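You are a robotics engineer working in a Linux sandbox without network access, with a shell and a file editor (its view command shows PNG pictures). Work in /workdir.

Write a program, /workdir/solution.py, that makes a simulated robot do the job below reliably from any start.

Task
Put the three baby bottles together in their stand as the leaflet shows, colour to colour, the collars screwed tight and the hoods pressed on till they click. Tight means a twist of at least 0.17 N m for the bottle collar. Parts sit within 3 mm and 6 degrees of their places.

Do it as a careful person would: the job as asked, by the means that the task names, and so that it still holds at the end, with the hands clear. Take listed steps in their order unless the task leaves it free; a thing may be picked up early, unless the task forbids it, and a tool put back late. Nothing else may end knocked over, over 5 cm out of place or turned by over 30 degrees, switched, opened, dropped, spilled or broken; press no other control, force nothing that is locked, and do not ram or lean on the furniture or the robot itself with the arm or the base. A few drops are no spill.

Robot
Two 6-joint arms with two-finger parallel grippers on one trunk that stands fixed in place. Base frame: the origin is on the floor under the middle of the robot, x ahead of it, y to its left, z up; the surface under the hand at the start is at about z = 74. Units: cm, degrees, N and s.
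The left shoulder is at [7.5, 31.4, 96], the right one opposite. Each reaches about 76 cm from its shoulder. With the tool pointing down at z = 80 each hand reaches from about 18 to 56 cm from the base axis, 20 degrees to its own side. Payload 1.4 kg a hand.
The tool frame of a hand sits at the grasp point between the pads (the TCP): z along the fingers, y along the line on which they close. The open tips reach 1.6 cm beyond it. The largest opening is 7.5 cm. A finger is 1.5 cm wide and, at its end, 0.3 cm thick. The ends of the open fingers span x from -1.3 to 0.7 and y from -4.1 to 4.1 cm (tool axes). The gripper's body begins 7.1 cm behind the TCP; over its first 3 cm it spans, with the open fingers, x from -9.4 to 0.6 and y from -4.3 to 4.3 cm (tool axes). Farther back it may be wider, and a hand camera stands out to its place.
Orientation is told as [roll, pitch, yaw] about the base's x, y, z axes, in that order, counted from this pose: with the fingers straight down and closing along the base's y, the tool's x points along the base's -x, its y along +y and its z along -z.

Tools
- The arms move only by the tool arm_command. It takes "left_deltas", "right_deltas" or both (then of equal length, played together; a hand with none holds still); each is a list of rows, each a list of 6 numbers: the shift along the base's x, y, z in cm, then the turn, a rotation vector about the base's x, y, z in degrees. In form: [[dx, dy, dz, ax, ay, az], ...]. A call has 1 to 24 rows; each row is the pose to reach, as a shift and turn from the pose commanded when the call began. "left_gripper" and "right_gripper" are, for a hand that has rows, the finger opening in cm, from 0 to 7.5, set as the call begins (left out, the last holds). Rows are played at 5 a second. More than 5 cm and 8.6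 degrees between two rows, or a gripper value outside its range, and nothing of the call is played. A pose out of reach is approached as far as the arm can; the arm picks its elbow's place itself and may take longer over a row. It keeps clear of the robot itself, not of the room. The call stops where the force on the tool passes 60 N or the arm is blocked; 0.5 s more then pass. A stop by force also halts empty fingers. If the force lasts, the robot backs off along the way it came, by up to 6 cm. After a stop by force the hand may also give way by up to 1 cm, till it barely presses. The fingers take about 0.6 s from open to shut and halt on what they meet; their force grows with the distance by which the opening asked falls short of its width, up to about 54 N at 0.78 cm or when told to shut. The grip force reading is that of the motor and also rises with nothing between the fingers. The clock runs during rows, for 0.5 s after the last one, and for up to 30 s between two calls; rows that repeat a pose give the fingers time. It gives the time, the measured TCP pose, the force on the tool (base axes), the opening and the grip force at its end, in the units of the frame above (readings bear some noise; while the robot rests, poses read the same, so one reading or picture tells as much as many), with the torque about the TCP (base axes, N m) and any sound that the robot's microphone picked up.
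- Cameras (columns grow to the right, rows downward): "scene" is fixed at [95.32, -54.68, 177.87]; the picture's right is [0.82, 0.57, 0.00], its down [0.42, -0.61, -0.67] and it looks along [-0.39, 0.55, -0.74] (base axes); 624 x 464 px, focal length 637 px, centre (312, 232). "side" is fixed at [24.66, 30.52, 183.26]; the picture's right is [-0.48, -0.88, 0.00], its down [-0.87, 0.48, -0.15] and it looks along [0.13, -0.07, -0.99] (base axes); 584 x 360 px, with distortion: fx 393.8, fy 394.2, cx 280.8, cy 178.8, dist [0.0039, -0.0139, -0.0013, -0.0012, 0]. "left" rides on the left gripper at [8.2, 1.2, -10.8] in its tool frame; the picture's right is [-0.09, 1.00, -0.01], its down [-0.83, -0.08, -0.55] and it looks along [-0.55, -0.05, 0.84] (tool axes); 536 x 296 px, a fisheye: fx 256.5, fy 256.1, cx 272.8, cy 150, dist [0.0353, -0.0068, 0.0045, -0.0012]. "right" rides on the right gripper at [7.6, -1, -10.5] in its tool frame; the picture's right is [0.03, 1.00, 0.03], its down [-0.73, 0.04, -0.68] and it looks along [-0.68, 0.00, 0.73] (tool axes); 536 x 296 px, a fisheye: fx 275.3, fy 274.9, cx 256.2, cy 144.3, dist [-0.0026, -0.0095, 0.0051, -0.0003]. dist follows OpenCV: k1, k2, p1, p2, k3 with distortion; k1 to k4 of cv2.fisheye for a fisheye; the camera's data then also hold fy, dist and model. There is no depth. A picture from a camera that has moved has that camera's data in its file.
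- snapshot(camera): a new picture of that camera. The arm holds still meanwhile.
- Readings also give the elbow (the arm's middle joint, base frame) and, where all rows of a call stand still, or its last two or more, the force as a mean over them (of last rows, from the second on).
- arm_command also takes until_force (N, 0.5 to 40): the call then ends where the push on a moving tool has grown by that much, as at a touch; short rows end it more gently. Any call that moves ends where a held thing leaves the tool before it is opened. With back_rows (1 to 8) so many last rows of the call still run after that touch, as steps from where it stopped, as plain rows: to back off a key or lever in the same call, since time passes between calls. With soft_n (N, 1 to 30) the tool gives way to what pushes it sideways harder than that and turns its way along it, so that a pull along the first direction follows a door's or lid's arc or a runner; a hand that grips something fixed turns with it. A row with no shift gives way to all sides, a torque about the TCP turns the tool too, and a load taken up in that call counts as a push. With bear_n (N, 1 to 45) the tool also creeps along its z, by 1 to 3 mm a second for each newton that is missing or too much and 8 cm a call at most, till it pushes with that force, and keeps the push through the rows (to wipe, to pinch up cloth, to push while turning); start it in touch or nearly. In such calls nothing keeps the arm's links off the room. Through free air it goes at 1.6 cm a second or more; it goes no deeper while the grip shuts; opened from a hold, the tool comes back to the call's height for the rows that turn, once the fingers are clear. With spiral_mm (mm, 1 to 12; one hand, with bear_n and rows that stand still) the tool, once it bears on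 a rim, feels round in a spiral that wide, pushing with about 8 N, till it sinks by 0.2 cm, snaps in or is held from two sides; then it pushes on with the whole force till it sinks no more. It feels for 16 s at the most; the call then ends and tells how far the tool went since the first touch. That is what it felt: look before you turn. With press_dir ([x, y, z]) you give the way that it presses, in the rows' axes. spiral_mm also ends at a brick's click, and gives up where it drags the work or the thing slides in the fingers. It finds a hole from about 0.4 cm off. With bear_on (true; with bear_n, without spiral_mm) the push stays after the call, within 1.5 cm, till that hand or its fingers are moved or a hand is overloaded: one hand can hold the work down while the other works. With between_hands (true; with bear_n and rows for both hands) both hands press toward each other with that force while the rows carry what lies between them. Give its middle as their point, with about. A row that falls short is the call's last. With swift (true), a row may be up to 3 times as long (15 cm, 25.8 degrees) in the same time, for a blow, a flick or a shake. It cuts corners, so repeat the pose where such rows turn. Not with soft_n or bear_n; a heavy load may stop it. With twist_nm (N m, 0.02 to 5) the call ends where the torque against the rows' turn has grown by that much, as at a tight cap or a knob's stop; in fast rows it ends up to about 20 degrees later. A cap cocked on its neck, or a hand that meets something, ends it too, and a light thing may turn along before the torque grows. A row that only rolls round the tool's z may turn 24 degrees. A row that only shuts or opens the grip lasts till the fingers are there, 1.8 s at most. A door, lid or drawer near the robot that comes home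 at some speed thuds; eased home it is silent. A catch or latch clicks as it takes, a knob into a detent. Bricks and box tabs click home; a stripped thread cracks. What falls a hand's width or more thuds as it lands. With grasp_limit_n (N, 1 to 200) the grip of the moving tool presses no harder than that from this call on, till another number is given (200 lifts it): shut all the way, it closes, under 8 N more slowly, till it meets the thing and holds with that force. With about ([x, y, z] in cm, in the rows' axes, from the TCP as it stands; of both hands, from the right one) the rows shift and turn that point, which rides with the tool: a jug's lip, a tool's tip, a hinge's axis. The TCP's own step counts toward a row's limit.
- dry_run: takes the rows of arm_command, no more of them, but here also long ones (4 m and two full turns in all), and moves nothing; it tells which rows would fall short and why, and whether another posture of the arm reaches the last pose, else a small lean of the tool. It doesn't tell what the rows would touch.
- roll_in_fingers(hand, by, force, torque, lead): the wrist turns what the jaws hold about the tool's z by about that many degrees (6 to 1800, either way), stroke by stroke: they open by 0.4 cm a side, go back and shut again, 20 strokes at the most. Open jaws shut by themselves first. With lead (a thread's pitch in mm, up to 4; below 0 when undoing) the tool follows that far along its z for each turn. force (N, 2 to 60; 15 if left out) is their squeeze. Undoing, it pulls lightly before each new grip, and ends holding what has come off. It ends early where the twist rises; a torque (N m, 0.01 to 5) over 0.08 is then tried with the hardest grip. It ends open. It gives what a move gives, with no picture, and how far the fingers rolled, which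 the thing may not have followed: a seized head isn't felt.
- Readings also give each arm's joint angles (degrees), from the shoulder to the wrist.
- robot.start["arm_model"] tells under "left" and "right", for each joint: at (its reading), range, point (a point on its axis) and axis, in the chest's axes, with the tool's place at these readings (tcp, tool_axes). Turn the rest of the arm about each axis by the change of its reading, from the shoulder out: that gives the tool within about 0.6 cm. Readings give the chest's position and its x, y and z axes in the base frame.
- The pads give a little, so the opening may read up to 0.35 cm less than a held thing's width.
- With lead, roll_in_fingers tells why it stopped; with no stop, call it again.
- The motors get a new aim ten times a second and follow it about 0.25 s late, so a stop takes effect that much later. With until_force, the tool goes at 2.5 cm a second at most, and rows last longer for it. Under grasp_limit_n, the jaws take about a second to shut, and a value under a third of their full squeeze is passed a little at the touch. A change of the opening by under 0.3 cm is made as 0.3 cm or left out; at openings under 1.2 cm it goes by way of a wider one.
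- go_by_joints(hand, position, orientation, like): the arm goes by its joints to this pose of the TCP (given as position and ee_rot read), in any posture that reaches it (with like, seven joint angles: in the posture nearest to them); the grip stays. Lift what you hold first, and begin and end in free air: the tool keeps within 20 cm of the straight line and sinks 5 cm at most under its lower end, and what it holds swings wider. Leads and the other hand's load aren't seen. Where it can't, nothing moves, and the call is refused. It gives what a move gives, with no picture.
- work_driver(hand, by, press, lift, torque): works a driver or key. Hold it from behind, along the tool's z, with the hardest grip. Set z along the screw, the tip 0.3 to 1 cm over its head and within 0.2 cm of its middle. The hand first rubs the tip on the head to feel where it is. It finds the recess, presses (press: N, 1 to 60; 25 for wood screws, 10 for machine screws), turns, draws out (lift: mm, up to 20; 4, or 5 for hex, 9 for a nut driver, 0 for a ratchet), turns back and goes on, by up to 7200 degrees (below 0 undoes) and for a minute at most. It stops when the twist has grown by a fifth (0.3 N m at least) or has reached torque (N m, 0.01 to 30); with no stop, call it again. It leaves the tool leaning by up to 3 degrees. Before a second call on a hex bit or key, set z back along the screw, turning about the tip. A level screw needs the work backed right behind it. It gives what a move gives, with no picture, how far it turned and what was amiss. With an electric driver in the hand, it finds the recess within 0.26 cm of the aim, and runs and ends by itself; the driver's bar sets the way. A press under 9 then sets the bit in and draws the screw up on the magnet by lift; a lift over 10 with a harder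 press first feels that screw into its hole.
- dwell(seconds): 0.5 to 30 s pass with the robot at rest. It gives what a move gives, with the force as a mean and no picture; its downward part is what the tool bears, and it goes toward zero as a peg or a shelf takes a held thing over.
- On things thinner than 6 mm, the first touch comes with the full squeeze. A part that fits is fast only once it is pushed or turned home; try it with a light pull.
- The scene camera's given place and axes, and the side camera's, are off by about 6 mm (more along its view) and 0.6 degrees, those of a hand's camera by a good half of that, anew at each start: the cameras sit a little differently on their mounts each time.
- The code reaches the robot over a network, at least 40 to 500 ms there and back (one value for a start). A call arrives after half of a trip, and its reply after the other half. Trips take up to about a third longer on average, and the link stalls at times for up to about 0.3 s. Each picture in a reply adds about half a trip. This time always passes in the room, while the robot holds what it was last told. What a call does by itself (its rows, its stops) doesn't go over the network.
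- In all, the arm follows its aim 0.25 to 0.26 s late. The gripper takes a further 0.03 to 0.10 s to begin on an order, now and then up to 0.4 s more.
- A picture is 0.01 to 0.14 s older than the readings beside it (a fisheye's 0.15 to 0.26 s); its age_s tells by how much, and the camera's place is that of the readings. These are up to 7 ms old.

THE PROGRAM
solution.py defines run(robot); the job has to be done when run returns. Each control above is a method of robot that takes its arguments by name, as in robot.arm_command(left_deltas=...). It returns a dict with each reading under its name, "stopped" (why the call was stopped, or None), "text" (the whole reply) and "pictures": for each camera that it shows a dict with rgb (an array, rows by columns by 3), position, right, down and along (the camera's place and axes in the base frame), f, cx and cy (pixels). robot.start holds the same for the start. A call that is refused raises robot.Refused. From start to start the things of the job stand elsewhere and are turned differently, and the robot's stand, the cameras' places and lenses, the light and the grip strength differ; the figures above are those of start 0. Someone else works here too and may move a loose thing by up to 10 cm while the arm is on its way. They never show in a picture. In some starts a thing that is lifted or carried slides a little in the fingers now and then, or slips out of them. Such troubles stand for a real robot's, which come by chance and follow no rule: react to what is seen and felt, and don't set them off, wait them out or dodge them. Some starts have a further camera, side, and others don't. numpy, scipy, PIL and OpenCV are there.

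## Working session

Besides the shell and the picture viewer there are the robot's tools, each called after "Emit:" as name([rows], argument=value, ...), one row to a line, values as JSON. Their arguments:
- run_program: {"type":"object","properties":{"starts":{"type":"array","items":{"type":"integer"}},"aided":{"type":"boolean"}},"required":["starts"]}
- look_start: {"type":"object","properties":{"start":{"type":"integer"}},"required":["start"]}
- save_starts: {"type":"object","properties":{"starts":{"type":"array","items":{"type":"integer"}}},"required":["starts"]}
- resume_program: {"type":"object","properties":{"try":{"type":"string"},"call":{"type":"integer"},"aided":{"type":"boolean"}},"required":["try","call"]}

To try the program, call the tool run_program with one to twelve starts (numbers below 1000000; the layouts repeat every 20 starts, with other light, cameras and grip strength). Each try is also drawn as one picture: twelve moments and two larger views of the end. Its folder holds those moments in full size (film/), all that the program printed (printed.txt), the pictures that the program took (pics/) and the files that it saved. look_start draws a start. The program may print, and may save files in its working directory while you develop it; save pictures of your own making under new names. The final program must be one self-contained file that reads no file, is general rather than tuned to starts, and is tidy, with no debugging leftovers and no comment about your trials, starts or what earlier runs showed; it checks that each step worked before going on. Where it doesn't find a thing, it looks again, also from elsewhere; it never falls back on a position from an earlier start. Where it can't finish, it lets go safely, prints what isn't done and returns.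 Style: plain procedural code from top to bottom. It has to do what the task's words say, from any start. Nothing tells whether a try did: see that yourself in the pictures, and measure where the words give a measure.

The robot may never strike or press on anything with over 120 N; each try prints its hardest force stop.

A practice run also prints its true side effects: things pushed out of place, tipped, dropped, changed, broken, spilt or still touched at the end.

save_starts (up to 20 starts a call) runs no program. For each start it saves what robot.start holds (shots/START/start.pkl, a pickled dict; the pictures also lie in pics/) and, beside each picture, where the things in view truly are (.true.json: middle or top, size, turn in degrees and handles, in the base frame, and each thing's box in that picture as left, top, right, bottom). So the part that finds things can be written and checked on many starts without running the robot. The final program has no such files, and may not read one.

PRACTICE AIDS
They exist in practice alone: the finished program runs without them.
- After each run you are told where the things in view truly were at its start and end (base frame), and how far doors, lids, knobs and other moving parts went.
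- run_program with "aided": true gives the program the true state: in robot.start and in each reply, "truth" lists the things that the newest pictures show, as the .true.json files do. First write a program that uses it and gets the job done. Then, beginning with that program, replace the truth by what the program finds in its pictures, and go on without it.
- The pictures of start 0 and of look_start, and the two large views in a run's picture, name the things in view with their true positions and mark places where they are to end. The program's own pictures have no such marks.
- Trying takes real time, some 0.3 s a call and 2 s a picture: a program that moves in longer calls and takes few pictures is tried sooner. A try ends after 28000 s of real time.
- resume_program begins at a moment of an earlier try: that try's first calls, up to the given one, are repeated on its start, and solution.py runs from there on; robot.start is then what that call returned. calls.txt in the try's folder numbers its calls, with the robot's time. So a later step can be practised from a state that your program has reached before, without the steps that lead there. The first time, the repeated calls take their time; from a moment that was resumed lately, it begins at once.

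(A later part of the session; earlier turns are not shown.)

Emit:
run_program(starts=[0], aided=true)

```text
start 0: the program ran to its end; ended at 30 s after 36 calls; force stops 0; side effects: none; picture: runs/003_start0/film.png
truly, at the start (base frame, cm): bottle stand middle [43.0, 29.2, 75.7], turned -83.0 degrees; vented baby bottle middle [31.9, 44.2, 80.1], turned -93.0 degrees; vent tube middle [40.9, 52.7, 80.4], turned 99.0 degrees; latex teat middle [55.7, -3.7, 75.9], turned -58.0 degrees; vented baby bottle middle [29.1, 54.9, 80.1], turned -68.0 degrees; vent tube middle [41.1, 59.2, 80.4], turned 161.0 degrees; latex teat middle [33.0, -2.4, 75.9], turned -85.0 degrees; vented baby bottle middle [25.9, 64.5, 80.1], turned -68.0 degrees; vent tube middle [41.3, 65.7, 80.4], turned -18.0 degrees; latex teat middle [50.0, 6.3, 75.9], turned -71.0 degrees; bottle collar middle [41.1, 8.1, 75.0], turned -64.0 degrees; bottle hood middle [58.0, -12.2, 76.4], turned -104.0 degrees; bottle collar middle [44.9, -4.2, 75.0], turned -93.0 degrees; bottle hood middle [49.3, -16.9, 76.4], turned -123.0 degrees; bottle collar middle [39.3, -14.4, 75.0], turned -68.0 degrees; bottle hood middle [33.0, 5.9, 76.4], turned -90.0 degrees
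truly, at the end (base frame, cm): bottle stand middle [43.0, 29.2, 75.7], turned -83.0 degrees; vented baby bottle middle [31.9, 44.3, 80.1], turned -93.0 degrees; vent tube middle [40.9, 52.7, 80.4], turned 99.0 degrees; latex teat middle [55.7, -3.7, 75.9], turned -58.0 degrees; vented baby bottle middle [29.1, 54.9, 80.1], turned -68.0 degrees; vent tube middle [41.1, 59.2, 80.4], turned 161.0 degrees; latex teat middle [33.0, -2.4, 75.9], turned -85.0 degrees; vented baby bottle middle [25.9, 64.5, 80.1], turned -68.0 degrees; vent tube middle [41.3, 65.7, 80.4], turned -18.0 degrees; latex teat middle [50.0, 6.3, 75.9], turned -71.0 degrees; bottle collar middle [41.1, 8.1, 75.0], turned -64.0 degrees; bottle hood middle [58.0, -12.2, 76.4], turned -104.0 degrees; bottle collar middle [44.9, -4.2, 75.0], turned -93.0 degrees; bottle hood middle [49.3, -16.9, 76.4], turned -123.0 degrees; bottle collar middle [39.3, -14.4, 75.0], turned -68.0 degrees; bottle hood middle [33.0, 5.9, 76.4], turned -90.0 degrees
hest position', 'chest axes', 'truth', 'pictures']
snap left None 0.7
taken
['stopped', 'text', 'taken', 'truth', 'pictures']
move left [ 43  29 100] -> [41.25, 31.08, 98.61] [0.1, -0.1, -0.1] [-7.4, 0.6, -4.4] None t 3.2 [] 0.9
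snap left None 0.6
move left [43 29 90] -> [41.84, 31.12, 89.09] [0.1, -0.9, -0.1] [-1.3, -0.1, 1.0] None t 4.5 [] 0.6
snap left None 0.6
move left [43 29 84] -> [42.03, 31.11, 83.04] [0.1, -0.9, -0.1] [-0.1, 0.1, 3.0] None t 5.7 [] 0.5
snap left None 0.7
move left [ 43  29 100] -> [41.61, 31.04, 97.68] [0.0, 0.6, -0.1] [-4.8, 0.3, -3.5] None t 7.3 [] 0.7
move left [ 52  29 104] -> [50.37, 31.06, 101.26] [0.3, -23.0, 0.1] [1.0, 1.2, -1.3] None t 8.7 [] 0.7
snap left None 0.8
move left [41.  52.7 98. ] -> [39.66, 54.25, 96.51] [0.4, -0.9, 0.5] [-8.4, -6.0, -4.2] None t 10.9 [] 1.0
snap left None 1.2
move left [41.  52.7 89. ] -> [39.86, 54.43, 88.07] [0.3, -0.8, 0.3] [-4.5, -2.5, 0.7] None t 12.2 [] 0.7
snap left None 0.6
move left [ 41.   52.7 100. ] -> [39.77, 54.37, 96.36] [0.5, -1.0, 0.2] [-3.6, -3.5, -1.9] None t 13.6 [] 0.6
move left [ 31.9  44.2 100. ] -> [30.6, 46.03, 95.78] [-0.4, 0.4, -0.2] [5.0, 4.1, 1.7] None t 15.0 [] 0.7
snap left None 0.6
move left [31.9 44.2 90. ] -> [30.76, 46.11, 86.33] [0.2, -0.7, -0.1] [0.0, 1.5, 2.7] None t 16.4 [] 0.7
snap left None 0.7
move left [ 31.9  44.2 102. ] -> [30.58, 46.01, 97.21] [-0.6, 0.6, 0.1] [1.3, 1.2, -1.5] None t 17.8 [] 0.6
move right [42 -4 95] -> [39.42, -4.39, 96.29] [0.6, -1.8, -0.2] [-2.5, -1.8, -1.7] None t 19.5 [] 0.8
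snap right None 0.6
move right [44.9 -4.2 85. ] -> [42.32, -4.59, 86.86] [0.3, -1.5, -0.3] [-3.3, -1.6, 0.4] None t 20.8 [] 0.6
snap right None 0.5
move right [44.9 -4.2 80. ] -> [42.43, -4.58, 81.78] [0.3, -1.5, -0.2] [0.9, 1.2, 2.3] None t 22.0 [] 0.6
snap right None 0.7
move right [44.9 -4.2 86. ] -> [42.12, -4.85, 85.69] [-0.8, 0.3, -0.2] [3.6, 2.6, -2.0] None t 23.2 [] 0.5
move right [33.  -2.4 86. ] -> [30.53, -3.2, 86.66] [-0.6, 0.0, 0.1] [4.2, 3.1, 1.3] None t 24.6 [] 0.7
snap right None 0.6
move right [33.  -2.4 81. ] -> [30.68, -2.97, 82.6] [0.6, -1.2, 0.0] [-0.2, -0.3, 3.0] None t 25.7 [] 0.5
snap right None 0.6
move right [33.  -2.4 88. ] -> [30.42, -3.15, 88.2] [-0.3, -0.2, 0.0] [-1.2, -2.4, -2.5] None t 26.9 [] 0.6
move right [33.   5.9 83. ] -> [30.49, 5.12, 84.39] [0.7, -1.0, 0.0] [-6.8, -7.5, -0.6] None t 28.1 [] 0.6
snap right None 1.0
move right [ 33   0 100] -> [30.3, 0.11, 98.45] [-0.5, 0.0, -0.2] [-0.6, 0.0, -4.4] None t 29.9 [] 0.8
```

```bash
cd /workdir; ls -R runs/003_start0 | head -80; head -c 3500 runs/003_start0/printed.txt; cat runs/003_start0/calls.txt | cut -c1-250
```

```text
runs/003_start0:
calls.txt
film
film.png
log.pkl
pics
printed.txt
solution.py

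runs/003_start0/film:
00_0s.png
01_6s.png
02_6s.png
03_11s.png
04_11s.png
05_16s.png
06_16s.png
07_22s.png
08_22s.png
09_28s.png
10_28s.png
11_30s.png

runs/003_start0/pics:
000_left.json
000_left.png
000_right.json
000_right.png
000_scene.json
000_scene.png
000_side.json
000_side.png
002_left.json
002_left.png
004_left.json
004_left.png
006_left.json
006_left.png
009_left.json
009_left.png
012_left.json
012_left.png
015_left.json
015_left.png
017_left.json
017_left.png
020_left.json
020_left.png
023_left.json
023_left.png
026_right.json
026_right.png
028_right.json
028_right.png
031_right.json
031_right.png
034_right.json
034_right.png
036_right.json
036_right.png
040_right.json
040_right.png
/workdir/runs/003_start0 ['.link', 'solution.py', 'printed.txt', 'pics'] ['Refused', 'start']
move left [ 30  40 105] -> [28.6, 42.08, 103.3] [0.6, -0.5, -0.2] [-2.8, -0.8, -1.3] None t 1.4 [] 0.7
t: 1.4
left_position: [28.6, 42.08, 103.3]
left_ee_rot: [0.6, -0.5, -0.2]
left_force: [-2.8, -0.8, -1.3]
left_moment: [0.05, -0.04, -0.01]
left_gripper_width: 7.51
left_grip_force: 0.1
left_joint angles: [-23.9, 5.6, 0.0, 86.6, 87.1, 90.3, -24.1]
left_elbow: [10.21, 31.81, 122.32]
left hand out of reach, approached as far as the arm can: row 4 (row 4: joint 4 at its end (1 is at the shoulder); short by 2.8 cm and 0.0 degrees)
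right_position: [27.08, -6.75, 101.53]
right_ee_rot: [0.9, -1.9, 0.0]
right_force: [0.4, -1.1, 0.2]
right_moment: [-0.04, 0.02, -0.02]
right_gripper_width: 7.51
right_grip_force: 0.1
right_joint angles: [42.7, 14.9, 0.0, 79.3, 83.8, 90.6, 42.6]
right_elbow: [12.49, -23.99, 121.48]
left joints allow a turn about the tool's z of: [90.0, -150.0]
chest position: [-0.0, -0.01, 96.01]
chest axes: [[1.0, 0.0, 0.0], [0.0, 1.0, 0.0], [0.0, 0.0, 1.0]]
['stopped', 'text', 't', 'left_position', 'left_ee_rot', 'left_force', 'left_moment', 'left_gripper_width', 'left_grip_force', 'left_joint angles', 'left_elbow', 'left hand out of reach, approached as far as the arm can', 'right_position', 'right_ee_rot', 'right_force', 'right_moment', 'right_gripper_width', 'right_grip_force', 'right_joint angles', 'right_elbow', "left joints allow a turn about the tool's z of", 'chest position', 'chest axes', 'truth', 'pictures']
snap left None 0.7
taken
['stopped', 'text', 'taken', 'truth', 'pictures']
move left [ 43  29 100] -> [41.25, 31.08, 98.61] [0.1, -0.1, -0.1] [-7.4, 0.6, -4.4] None t 3.2 [] 0.9
snap left None 0.6
move left [43 29 90] -> [41.84, 31.12, 89.09] [0.1, -0.9, -0.1] [-1.3, -0.1, 1.0] None t 4.5 [] 0.6
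snap left None 0.6
move left [43 29 84] -> [42.03, 31.11, 83.04] [0.1, -0.9, -0.1] [-0.1, 0.1, 3.0] None t 5.7 [] 0.5
snap left None 0.7
move left [ 43  29 100] -> [41.61, 31.04, 97.68] [0.0, 0.6, -0.1] [-4.8, 0.3, -3.5] None t 7.3 [] 0.7
move left [ 52  29 104] -> [50.37, 31.06, 101.26] [0.3, -23.0, 0.1] [1.0, 1.2, -1.3] None t 8.7 [] 0.7
snap left None 0.8
move left [41.  52.7 98. ] -> [39.66, 54.25, 96.51] [0.4, -0.9, 0.5] [-8.4, -6.0, -4.2] None t 10.9 [] 1.0
snap left None 1.2
move left [41.  52.7 89. ] -> [39.86, 54.43, 88.07] [0.3, -0.8, 0.3] [-4.5, -2.5, 0.7] None t 12.2 [] 0.7
snap left None 0.6
move left [ 41.   52.7 100. ] -> [39.77, 54.37, 96.36] [0.5, -1.0, 0.2] [-3.6, -3.5, -1.9] None t 13.6 [] 0.6
move left [ 31.9  44.2 100. ] -> [30.6, 46.03, 95.78] [-0.4, 0.4, -0.2] [5.0, 4.1, 1.7] None t 15.0 [] 0.7
snap left None 0.6
move left [31.9 44.2 90. ] -> [30.76, 46.11, 86.33] [0.2, -0.7, -0.1] [0.0, 1.5, 2.7] None t 16.4 [] 0.7
snap left None 0.7
move left [ 31.9  44.2 102. ] -> [30.58, 46.01, 97.21] [-0.6, 0.6, 0.1] [1.3, 1.2, -1.5] None t 17.8 [] 0.6
move right [42 -4 95] -> [39.42, -4.39, 96.29] [0.6, -1.8, -0.2] [-2.5, -1.8, -1.7] None t 19.5 [] 0.8
snap right None 0.6
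move right [44.9 -4.2 85. ] -> [42.32, -4.59, 86.86] [0.3, -1.5, -0.3] [-3.3, -1.6, 0.4] None t 20.8 [] 0.6
snap right None 0.5
move right [44.9 -4.2 80. ] -> [42.43, -4.58, 81.78] [0.3, -1.5, -0.2] [0.9, 1.2, 2.3] None t 22.0 [] 0.6
snap right None 0.7
move right [44.9 -4.2 86. ] -> [42.12, -4.85, 85.69] [-0.8, 0.3, -0.2] [3.6, 2.6, -2.0] None t 23.2 [] 0.5
move right [33.  -2.4 86. ] -> [30.53, -3.2, 86.66] [-0.6, 0.0, 0.1] [4.2, 3.1, 1.3] None t 24.61 1.4 s arm_command
2 1.5 s snapshot
3 3.2 s arm_command
4 3.3 s snapshot
5 4.5 s arm_command
6 4.6 s snapshot
7 5.7 s arm_command
8 5.8 s snapshot
9 7.3 s arm_command
10 8.7 s arm_command
11 8.8 s snapshot
12 10.9 s arm_command
13 11.0 s snapshot
14 12.2 s arm_command
15 12.3 s snapshot
16 13.6 s arm_command
17 15.0 s arm_command
18 15.1 s snapshot
19 16.4 s arm_command
20 16.5 s snapshot
21 17.8 s arm_command
22 19.5 s arm_command
23 19.6 s snapshot
24 20.8 s arm_command
25 20.9 s snapshot
26 22.0 s arm_command
27 22.1 s snapshot
28 23.2 s arm_command
29 24.6 s arm_command
30 24.7 s snapshot
31 25.7 s arm_command
32 25.8 s snapshot
33 26.9 s arm_command
34 28.1 s arm_command
35 28.2 s snapshot
36 29.9 s arm_command
```

View /workdir/runs/003_start0/film.png

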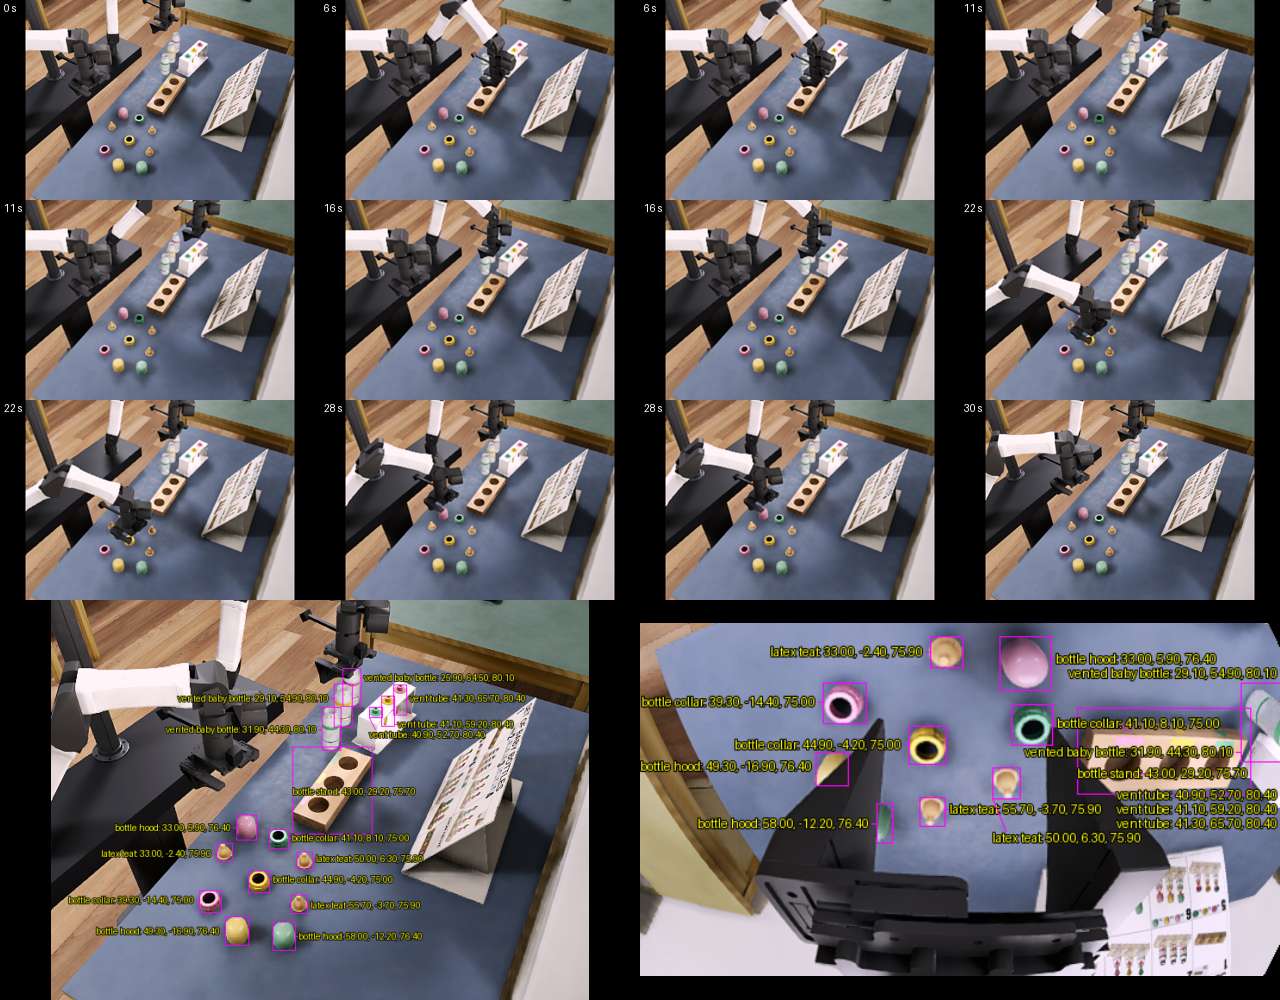

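```bash
cd /workdir; cat > dev/mont.py <<'E'
import cv2,sys,numpy as np,glob,os
def mont(files,out,cols=3,scale=1.0,crop=None):
    ims=[]
    for f in files:
        i=cv2.imread(f) if isinstance(f,str) else f
        if crop: i=i[crop[1]:crop[3],crop[0]:crop[2]]
        i=cv2.resize(i,None,fx=scale,fy=scale,interpolation=cv2.INTER_CUBIC)
        if isinstance(f,str): cv2.putText(i,os.path.basename(f)[:-4],(3,14),0,0.5,(0,0,255),1)
        ims.append(i)
    h=max(i.shape[0] for i in ims); w=max(i.shape[1] for i in ims)
    rows=(len(ims)+cols-1)//cols
    M=np.zeros((rows*h,cols*w,3),np.uint8)
    for k,i in enumerate(ims): M[k//cols*h:k//cols*h+i.shape[0],k%cols*w:k%cols*w+i.shape[1]]=i
    cv2.imwrite(out,M)
if __name__=='__main__':
    mont(sys.argv[4:],sys.argv[1],int(sys.argv[2]),float(sys.argv[3]))
E
python3 dev/mont.py tmp/m.png 3 1.2 $(ls runs/003_start0/pics/*_left.png | tail -n +2); python3 dev/mont.py tmp/m2.png 2 1.7 $(ls runs/003_start0/pics/*_right.png | tail -n +2)
```

```text
(no output)
```

View /workdir/tmp/m.png

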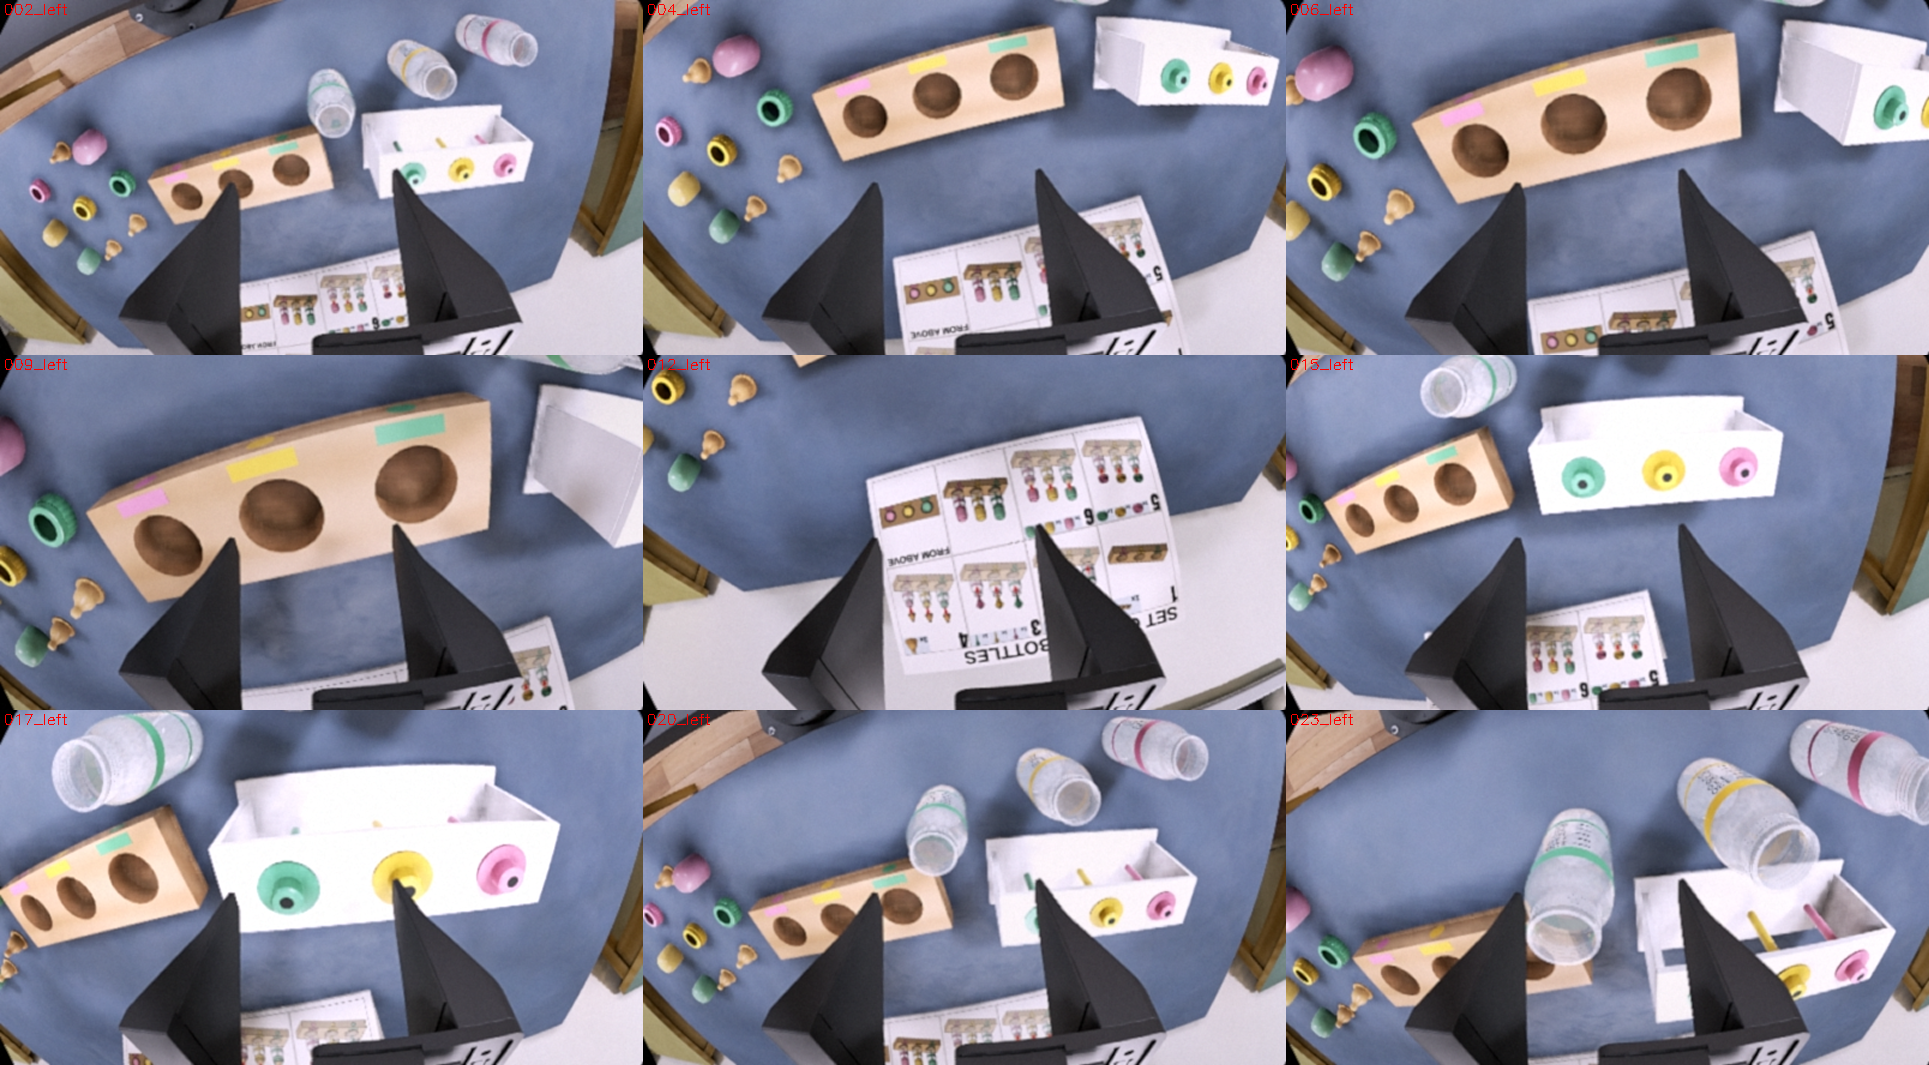

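View /workdir/tmp/m2.png

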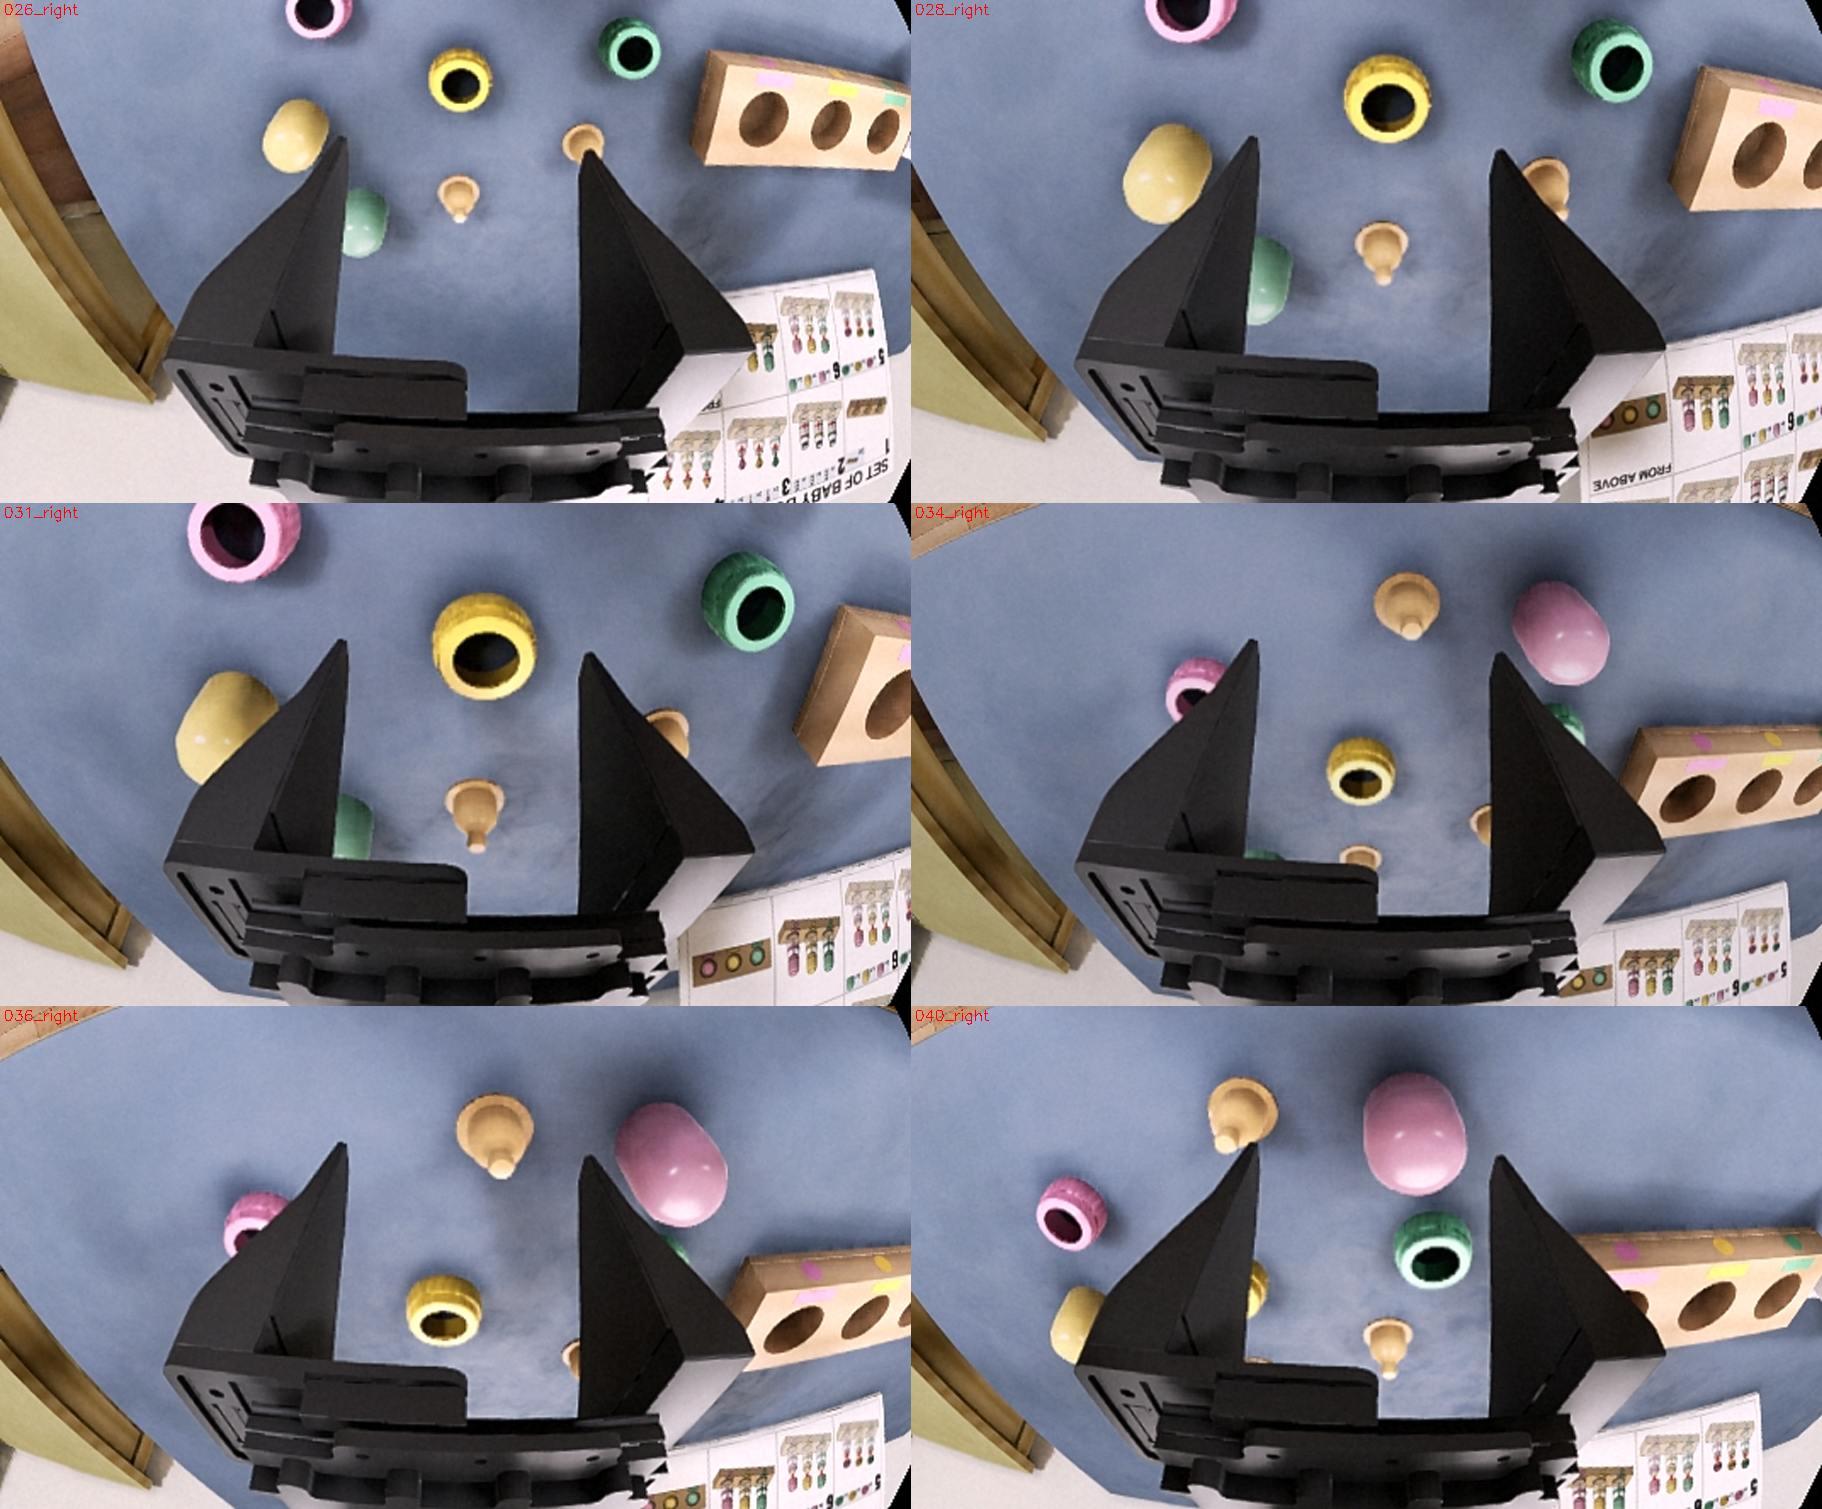

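```bash
cd /workdir; cat > dev/kin.py <<'E'
import numpy as np, pickle
from scipy.spatial.transform import Rotation as Rot
R0=np.diag([-1.,1,-1])
def rot_of(e): return Rot.from_euler('xyz',e,degrees=True).as_matrix()@R0
def rv(w): return Rot.from_rotvec(w).as_matrix()
IDX=[0,1,3,4,5,6]
def model(start,h):
    m=start['arm_model'][h]; c=np.array(start['chest position'])
    ax=np.array(m['axis'])[IDX]; ax/=np.linalg.norm(ax,axis=1)[:,None]
    U,_,Vt=np.linalg.svd(np.array(m['tool_axes']).T)
    return dict(at=np.radians(m['at'])[IDX],rng=np.radians(m['range'])[IDX],pt=np.array(m['point'])[IDX]+c,ax=ax,tcp=np.array(m['tcp'])+c,R=U@Vt)
def fk(M,q,full=False):
    R=np.eye(3); t=np.zeros(3); P=[];A=[]
    for j in range(6):
        P.append(R@M['pt'][j]+t); A.append(R@M['ax'][j])
        r=rv(M['ax'][j]*(q[j]-M['at'][j]))
        t=t+R@(M['pt'][j]-r@M['pt'][j]); R=R@r
    p=R@M['tcp']+t; Rt=R@M['R']
    if full:
        P=np.array(P);A=np.array(A)
        return p,Rt,np.vstack([np.cross(A,p-P).T,A.T]),P,A
    return p,Rt
def ik(M,p,R,q=None,it=40):
    q=M['at'].copy() if q is None else q.copy()
    for _ in range(it):
        p1,R1,J,_,_=fk(M,q,True)
        e=np.r_[p-p1,Rot.from_matrix(R@R1.T).as_rotvec()*20]
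        if np.linalg.norm(e)<1e-3: break
        J=J*np.r_[1,1,1,20,20,20][:,None]
        dq=np.linalg.solve(J.T@J+0.5*np.eye(6),J.T@e)
        dq*=min(1,0.4/np.abs(dq).max())
        q=np.clip(q+dq,M['rng'][:,0],M['rng'][:,1])
    return q,np.linalg.norm(e)
def tool(yaw,pitch): return rot_of([0,-pitch,yaw])
E
cat > tmp/k.py <<'E'
import sys; sys.path.insert(0,'dev')
from kin import *
np.set_printoptions(precision=3,suppress=True,linewidth=150)
for s in (0,14):
  d=pickle.load(open(f'shots/{s}/start.pkl','rb'))
  for h in('left','right'):
    M=model(d,h)
    p,R,J,P,A=fk(M,np.radians([0,0,90,90,90,0]),True)
    print(h,p,R.round(3).tolist());print(P);print(A)
d=pickle.load(open('shots/0/start.pkl','rb'))
M=model(d,'left')
L=pickle.load(open('runs/003_start0/log.pkl','rb'))
for l in L:
    if l[0]=='move':
        S=l[4];h=l[1];Mh=model(d,h);q=np.radians(S[h+'_joint angles'])[IDX]
        p,R=fk(Mh,q); print(h,p-S[h+'_position'],Rot.from_matrix(R@rot_of(S[h+'_ee_rot']).T).as_rotvec(degrees=True))
for pitch in (0,10,20,30,40,50,60):
    out=[]
    for z in (76,80,86,90,94,98,102):
        q=None;ok=[]
        for r in np.arange(30,75,1.):
            q,e=ik(M,np.array([6+r,30,z]),tool(0,pitch),q)
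            if e<0.05: ok.append(r)
        q=None
        for r in np.arange(30,5,-1.):
            q,e=ik(M,np.array([6+r,30,z]),tool(0,pitch),q)
            if e<0.05: ok.append(r)
        out.append((z,int(min(ok)),int(max(ok))) if ok else None)
    print(pitch,out)
E
python3 tmp/k.py
```

```text
left [ 28.102  29.985 104.376] [[-1.0, 0.0, 0.0], [0.0, 1.0, 0.0], [-0.0, 0.0, -1.0]]
[[  6.     29.99   91.92 ]
 [  8.002  29.989  96.01 ]
 [  8.     29.982 122.41 ]
 [ 32.494  29.988 128.412]
 [ 36.453  29.993 121.015]
 [ 32.5    29.985 117.482]]
[[ 0.  0. -1.]
 [ 0.  1.  0.]
 [ 0.  1.  0.]
 [ 0.  1. -0.]
 [ 1. -0.  0.]
 [-0. -0.  1.]]
right [ 28.099 -30.015 104.379] [[-1.0, -0.0, 0.0], [-0.0, 1.0, 0.0], [-0.0, 0.0, -1.0]]
[[  6.    -30.01   91.92 ]
 [  8.003 -30.008  96.01 ]
 [  8.004 -30.009 122.409]
 [ 32.503 -30.006 128.414]
 [ 36.449 -30.003 121.015]
 [ 32.499 -30.013 117.487]]
[[ 0.  0.  1.]
 [-0.  1.  0.]
 [-0.  1. -0.]
 [-0.  1. -0.]
 [-1. -0. -0.]
 [ 0. -0. -1.]]
left [ 28.089  30.011 104.379] [[-1.0, 0.0, 0.0], [0.0, 1.0, 0.0], [-0.0, 0.0, -1.0]]
[[  5.99   30.01   91.92 ]
 [  7.993  30.011  96.01 ]
 [  7.993  30.009 122.41 ]
 [ 32.49   30.004 128.413]
 [ 36.437  30.014 121.012]
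 [ 32.492  30.009 117.482]]
[[ 0.  0. -1.]
 [ 0.  1.  0.]
 [ 0.  1. -0.]
 [ 0.  1. -0.]
 [ 1. -0.  0.]
 [-0. -0.  1.]]
right [ 28.093 -29.99  104.384] [[-1.0, -0.0, -0.0], [-0.0, 1.0, -0.0], [0.0, -0.0, -1.0]]
[[  5.99  -29.99   91.92 ]
 [  7.989 -29.988  96.01 ]
 [  7.99  -29.985 122.408]
 [ 32.49  -29.986 128.411]
 [ 36.444 -29.987 121.006]
 [ 32.495 -29.988 117.48 ]]
[[ 0.  0.  1.]
 [-0.  1.  0.]
 [-0.  1. -0.]
 [-0.  1. -0.]
 [-1. -0.  0.]
 [-0. -0. -1.]]
left [ 0.014 -0.015 -0.032] [-0.037 -0.02  -0.004]
left [-0.002 -0.021  0.032] [ 0.006 -0.002 -0.003]
left [-0.01  -0.046 -0.008] [ 0.028 -0.002 -0.003]
left [-0.034 -0.031 -0.009] [ 0.025  0.098 -0.003]
left [0.03  0.022 0.023] [ 0.087 -0.003  0.096]
left [ 0.009 -0.035  0.028] [ 0.012 -0.004 -0.102]
left [0.01  0.006 0.015] [ 0.051 -0.002 -0.007]
left [0.051 0.004 0.035] [ 0.102 -0.016 -0.106]
left [-0.042  0.032 -0.016] [-0.045  0.099  0.091]
left [-0.007 -0.027  0.028] [-0.063  0.023 -0.004]
left [ 0.004 -0.02   0.03 ] [-0.03  -0.012 -0.006]
left [ 0.033 -0.011  0.056] [ 0.09  -0.088 -0.105]
right [-0.011  0.007  0.02 ] [ 0.009  0.03  -0.017]
right [ 0.027 -0.046 -0.007] [-0.055 -0.007 -0.012]
right [0.03  0.007 0.05 ] [-0.004 -0.092 -0.012]
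right [-0.002 -0.035  0.015] [-0.08  -0.031  0.002]
right [-0.015 -0.017  0.032] [0.036 0.017 0.001]
right [0.006 0.014 0.01 ] [-0.002 -0.026 -0.011]
right [ 0.034 -0.023  0.017] [ 0.009 -0.077  0.001]
right [0.006 0.031 0.036] [ 0.04   0.004 -0.009]
right [-0.003 -0.038 -0.005] [-0.064 -0.02   0.002]
0 [(76, 6, 49), (80, 6, 48), (86, 6, 47), (90, 6, 45), (94, 6, 42), (98, 7, 38), (102, 14, 31)]
10 [(76, 10, 53), (80, 6, 52), (86, 6, 51), (90, 6, 50), (94, 6, 48), (98, 6, 45), (102, 10, 41)]
20 [(76, 14, 57), (80, 9, 57), (86, 6, 55), (90, 6, 54), (94, 6, 52), (98, 6, 50), (102, 8, 47)]
30 [(76, 19, 61), (80, 15, 61), (86, 6, 60), (90, 6, 59), (94, 6, 57), (98, 6, 55), (102, 6, 53)]
40 [(76, 23, 65), (80, 21, 65), (86, 11, 64), (90, 9, 63), (94, 6, 62), (98, 6, 60), (102, 6, 58)]
50 [(76, 26, 69), (80, 26, 69), (86, 16, 68), (90, 14, 67), (94, 11, 66), (98, 7, 64), (102, 6, 62)]
60 [(76, 32, 72), (80, 30, 72), (86, 27, 71), (90, 18, 71), (94, 16, 70), (98, 13, 69), (102, 9, 67)]
```

```bash
cd /workdir; cat > dev/base1.py <<'E'
import numpy as np, cv2, pickle, time, os
from scipy.spatial.transform import Rotation as Rot
np.set_printoptions(precision=2,suppress=True,linewidth=170)
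R0=np.diag([-1.,1,-1])
def rot_of(e): return Rot.from_euler('xyz',e,degrees=True).as_matrix()@R0
def tool(yaw,pitch): return rot_of([0,-pitch,yaw])
def Rx(a): c,s=np.cos(a),np.sin(a); return np.array([[1,0,0],[0,c,-s],[0,s,c]])
def Ry(a): c,s=np.cos(a),np.sin(a); return np.array([[c,0,s],[0,1,0],[-s,0,c]])
def Rz(a): c,s=np.cos(a),np.sin(a); return np.array([[c,-s,0],[s,c,0],[0,0,1]])
BASE={'left':np.array([6.,30,96]),'right':np.array([6.,-30,96])}
LIM=np.radians([[-148,148],[-88,118],[2,175],[-88,88],[-88,88],[-118,118]])
# q: azimuth, shoulder, elbow, wrist pitch, wrist side, roll (all right-handed about z,y,y,y,x,z)
def q_read(S,h):
    a=np.radians(S[h+'_joint angles']); s=1 if h=='left' else -1
    return np.array([-s*a[0],a[1],a[3],a[4],s*(a[5]-np.pi/2),s*a[6]])
def fk(h,q):
    A=Rz(q[0]); B=A@Ry(q[1]); C=B@Ry(q[2]-np.pi/2); D=C@Ry(q[3]-np.pi/2); R=D@Rx(q[4])@Rz(q[5])@R0
    return BASE[h]+A@[2,0,0]+B@[0,0,26.4]+C@[24.5,0,6]+D@[0,0,-7.395]+R@[4.4,0,16.635],R
def ik(h,p,R):
    w=np.array(p,float)-R@[4.4,0,16.635]-BASE[h]
    az=np.arctan2(w[1],w[0]); M=Rz(-az)@R@R0
    side=np.arcsin(np.clip(-M[1,2],-1,1)); phi=np.arctan2(M[0,2],M[2,2]); roll=np.arctan2(M[1,0],M[1,1])
    x=np.hypot(w[0],w[1])-2+7.395*np.sin(phi); z=w[2]+7.395*np.cos(phi)
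    L2=np.hypot(24.5,6); c=(x*x+z*z-26.4**2-L2**2)/(2*26.4*L2)
    if abs(c)>1: return None
    e=np.arccos(c); sh=np.arctan2(x,z)-np.arctan2(L2*np.sin(e),26.4+L2*c); el=e+np.arctan2(6,24.5)
    return np.array([az,sh,el,phi-sh-el+np.pi,side,roll])
def ok(h,p,R,m=0.03):
    q=ik(h,p,R); return q is not None and np.all(q>LIM[:,0]+m) and np.all(q<LIM[:,1]-m) and q[2]>np.radians(25)
LOG=[]
def init(robot):
    global S,CMD,RB
    RB=robot; S=robot.start; LOG.append(('start',S))
    CMD={h:[np.array(S[h+'_position'],float),rot_of(S[h+'_ee_rot'])] for h in('left','right')}
def rows_to(h,p,R,step=4.0,ang=8.0,hold=0):
    p0,Ra=CMD[h]
    d=np.array(p,float)-p0; w=Rot.from_matrix(R@Ra.T).as_rotvec(degrees=True)
    n=int(max(1,np.ceil(np.linalg.norm(d)/step),np.ceil(np.linalg.norm(w)/ang)))
    return [list(d*k/n)+list(w*k/n) for k in list(range(1,n+1))+[n]*hold]
def extra(S):
    return [l for l in S['text'].split('\n') if not any(l.startswith(k) for k in ('t:','left_','right_','chest','left joints','right joints'))]
def report(tag,h):
    p,R=CMD[h]; qc=ik(h,p,R)
    print(tag,h,np.round(p,2),'->',S[h+'_position'],S[h+'_ee_rot'],'F',S[h+'_force'],'M',S[h+'_moment'],'w',S[h+'_gripper_width'],S[h+'_grip_force'],S['stopped'],'t',S['t'],'dq',None if qc is None else np.degrees(q_read(S,h)-qc),extra(S))
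def move(h,p,R=None,grip=None,step=4.0,hold=0,**kw):
    global S
    if R is None: R=CMD[h][1]
    if not ok(h,p,R): print('UNREACHABLE',h,p); return None
    rows=rows_to(h,p,R,step,hold=hold)
    a={h+'_deltas':rows}
    if grip is not None: a[h+'_gripper']=grip
    S=RB.arm_command(**a,**kw)
    CMD[h]=[np.array(p,float),R]
    report('move',h)
    LOG.append(('move',h,np.array(p),R,S))
    return S
def snap(c):
    r=RB.snapshot(camera=c); LOG.append(('snap',c,r,S)); return r
def save():
    pickle.dump(LOG,open('log.pkl','wb'))
def az(h,p): return np.degrees(np.arctan2(p[1]-BASE[h][1],p[0]-BASE[h][0]))
E
cat > tmp/k.py <<'E'
import sys; sys.path.insert(0,'dev')
from base1 import *
L=pickle.load(open('runs/003_start0/log.pkl','rb'))
for l in L[::3]:
    if l[0]=='move':
        S=l[4];h=l[1];q=q_read(S,h)
        p,R=fk(h,q); print(h,p-S[h+'_position'],Rot.from_matrix(R@rot_of(S[h+'_ee_rot']).T).as_rotvec(degrees=True),np.degrees(ik(h,p,R)-q))
E
python3 tmp/k.py
cat dev/base1.py > solution.py; cat >> solution.py <<'E'
def run(robot):
    init(robot)
    rng=np.random.default_rng(1)
    for h,box in (('left',[[25,15],[52,55]]),('right',[[25,-22],[50,5]])):
        if h=='right': move('left',[30,45,98],tool(30,0))
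        n=0
        while n<25:
            p=np.r_[rng.uniform(*box),rng.uniform(92,101) if h=='left' else rng.uniform(84,98)]
            R=tool(az(h,p)*rng.uniform(0,1)+rng.uniform(-30,30),rng.uniform(-5,35))
            if not ok(h,p,R,0.1): continue
            if not all(ok(h,CMD[h][0]+(p-CMD[h][0])*k,Rot.from_rotvec(k*Rot.from_matrix(R@CMD[h][1].T).as_rotvec()).as_matrix()@CMD[h][1]) for k in np.linspace(0.1,1,10)): continue
            n+=1
            move(h,p,R,hold=2); snap(h)
            if n%5==0:
                for d in ([0.2,0,0],[0.2,0,0],[0,0,0],[-0.3,0,0],[0,0.3,0],[0,0,-0.5],[0,0,-0.5]):
                    move(h,CMD[h][0]+d,R)
    save()
E
```

```text
left [ 0.01 -0.   -0.04] [-0.04 -0.02 -0.  ] [ 0.  0. -0.  0. -0.  0.]
left [-0.04 -0.02 -0.02] [0.02 0.1  0.  ] [-0. -0.  0. -0. -0.  0.]
left [ 0.   -0.02  0.02] [ 0.01  0.   -0.1 ] [ 0.  0.  0. -0. -0.  0.]
left [-0.05  0.05 -0.02] [-0.05  0.1   0.09] [ 0.  0. -0.  0.  0.  0.]
left [-0.   -0.01  0.02] [-0.03 -0.01 -0.  ] [ 0. -0.  0.  0.  0.  0.]
right [-0.01  0.02  0.01] [ 0.01  0.03 -0.02] [ 0. -0.  0. -0.  0. -0.]
right [-0.   -0.02  0.01] [-0.08 -0.03  0.  ] [-0.  0. -0.  0. -0. -0.]
right [0.   0.03 0.  ] [-0.   -0.02 -0.01] [ 0. -0.  0. -0.  0. -0.]
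right [0.   0.04 0.03] [ 0.04  0.01 -0.01] [-0.  0.  0. -0.  0.  0.]
```

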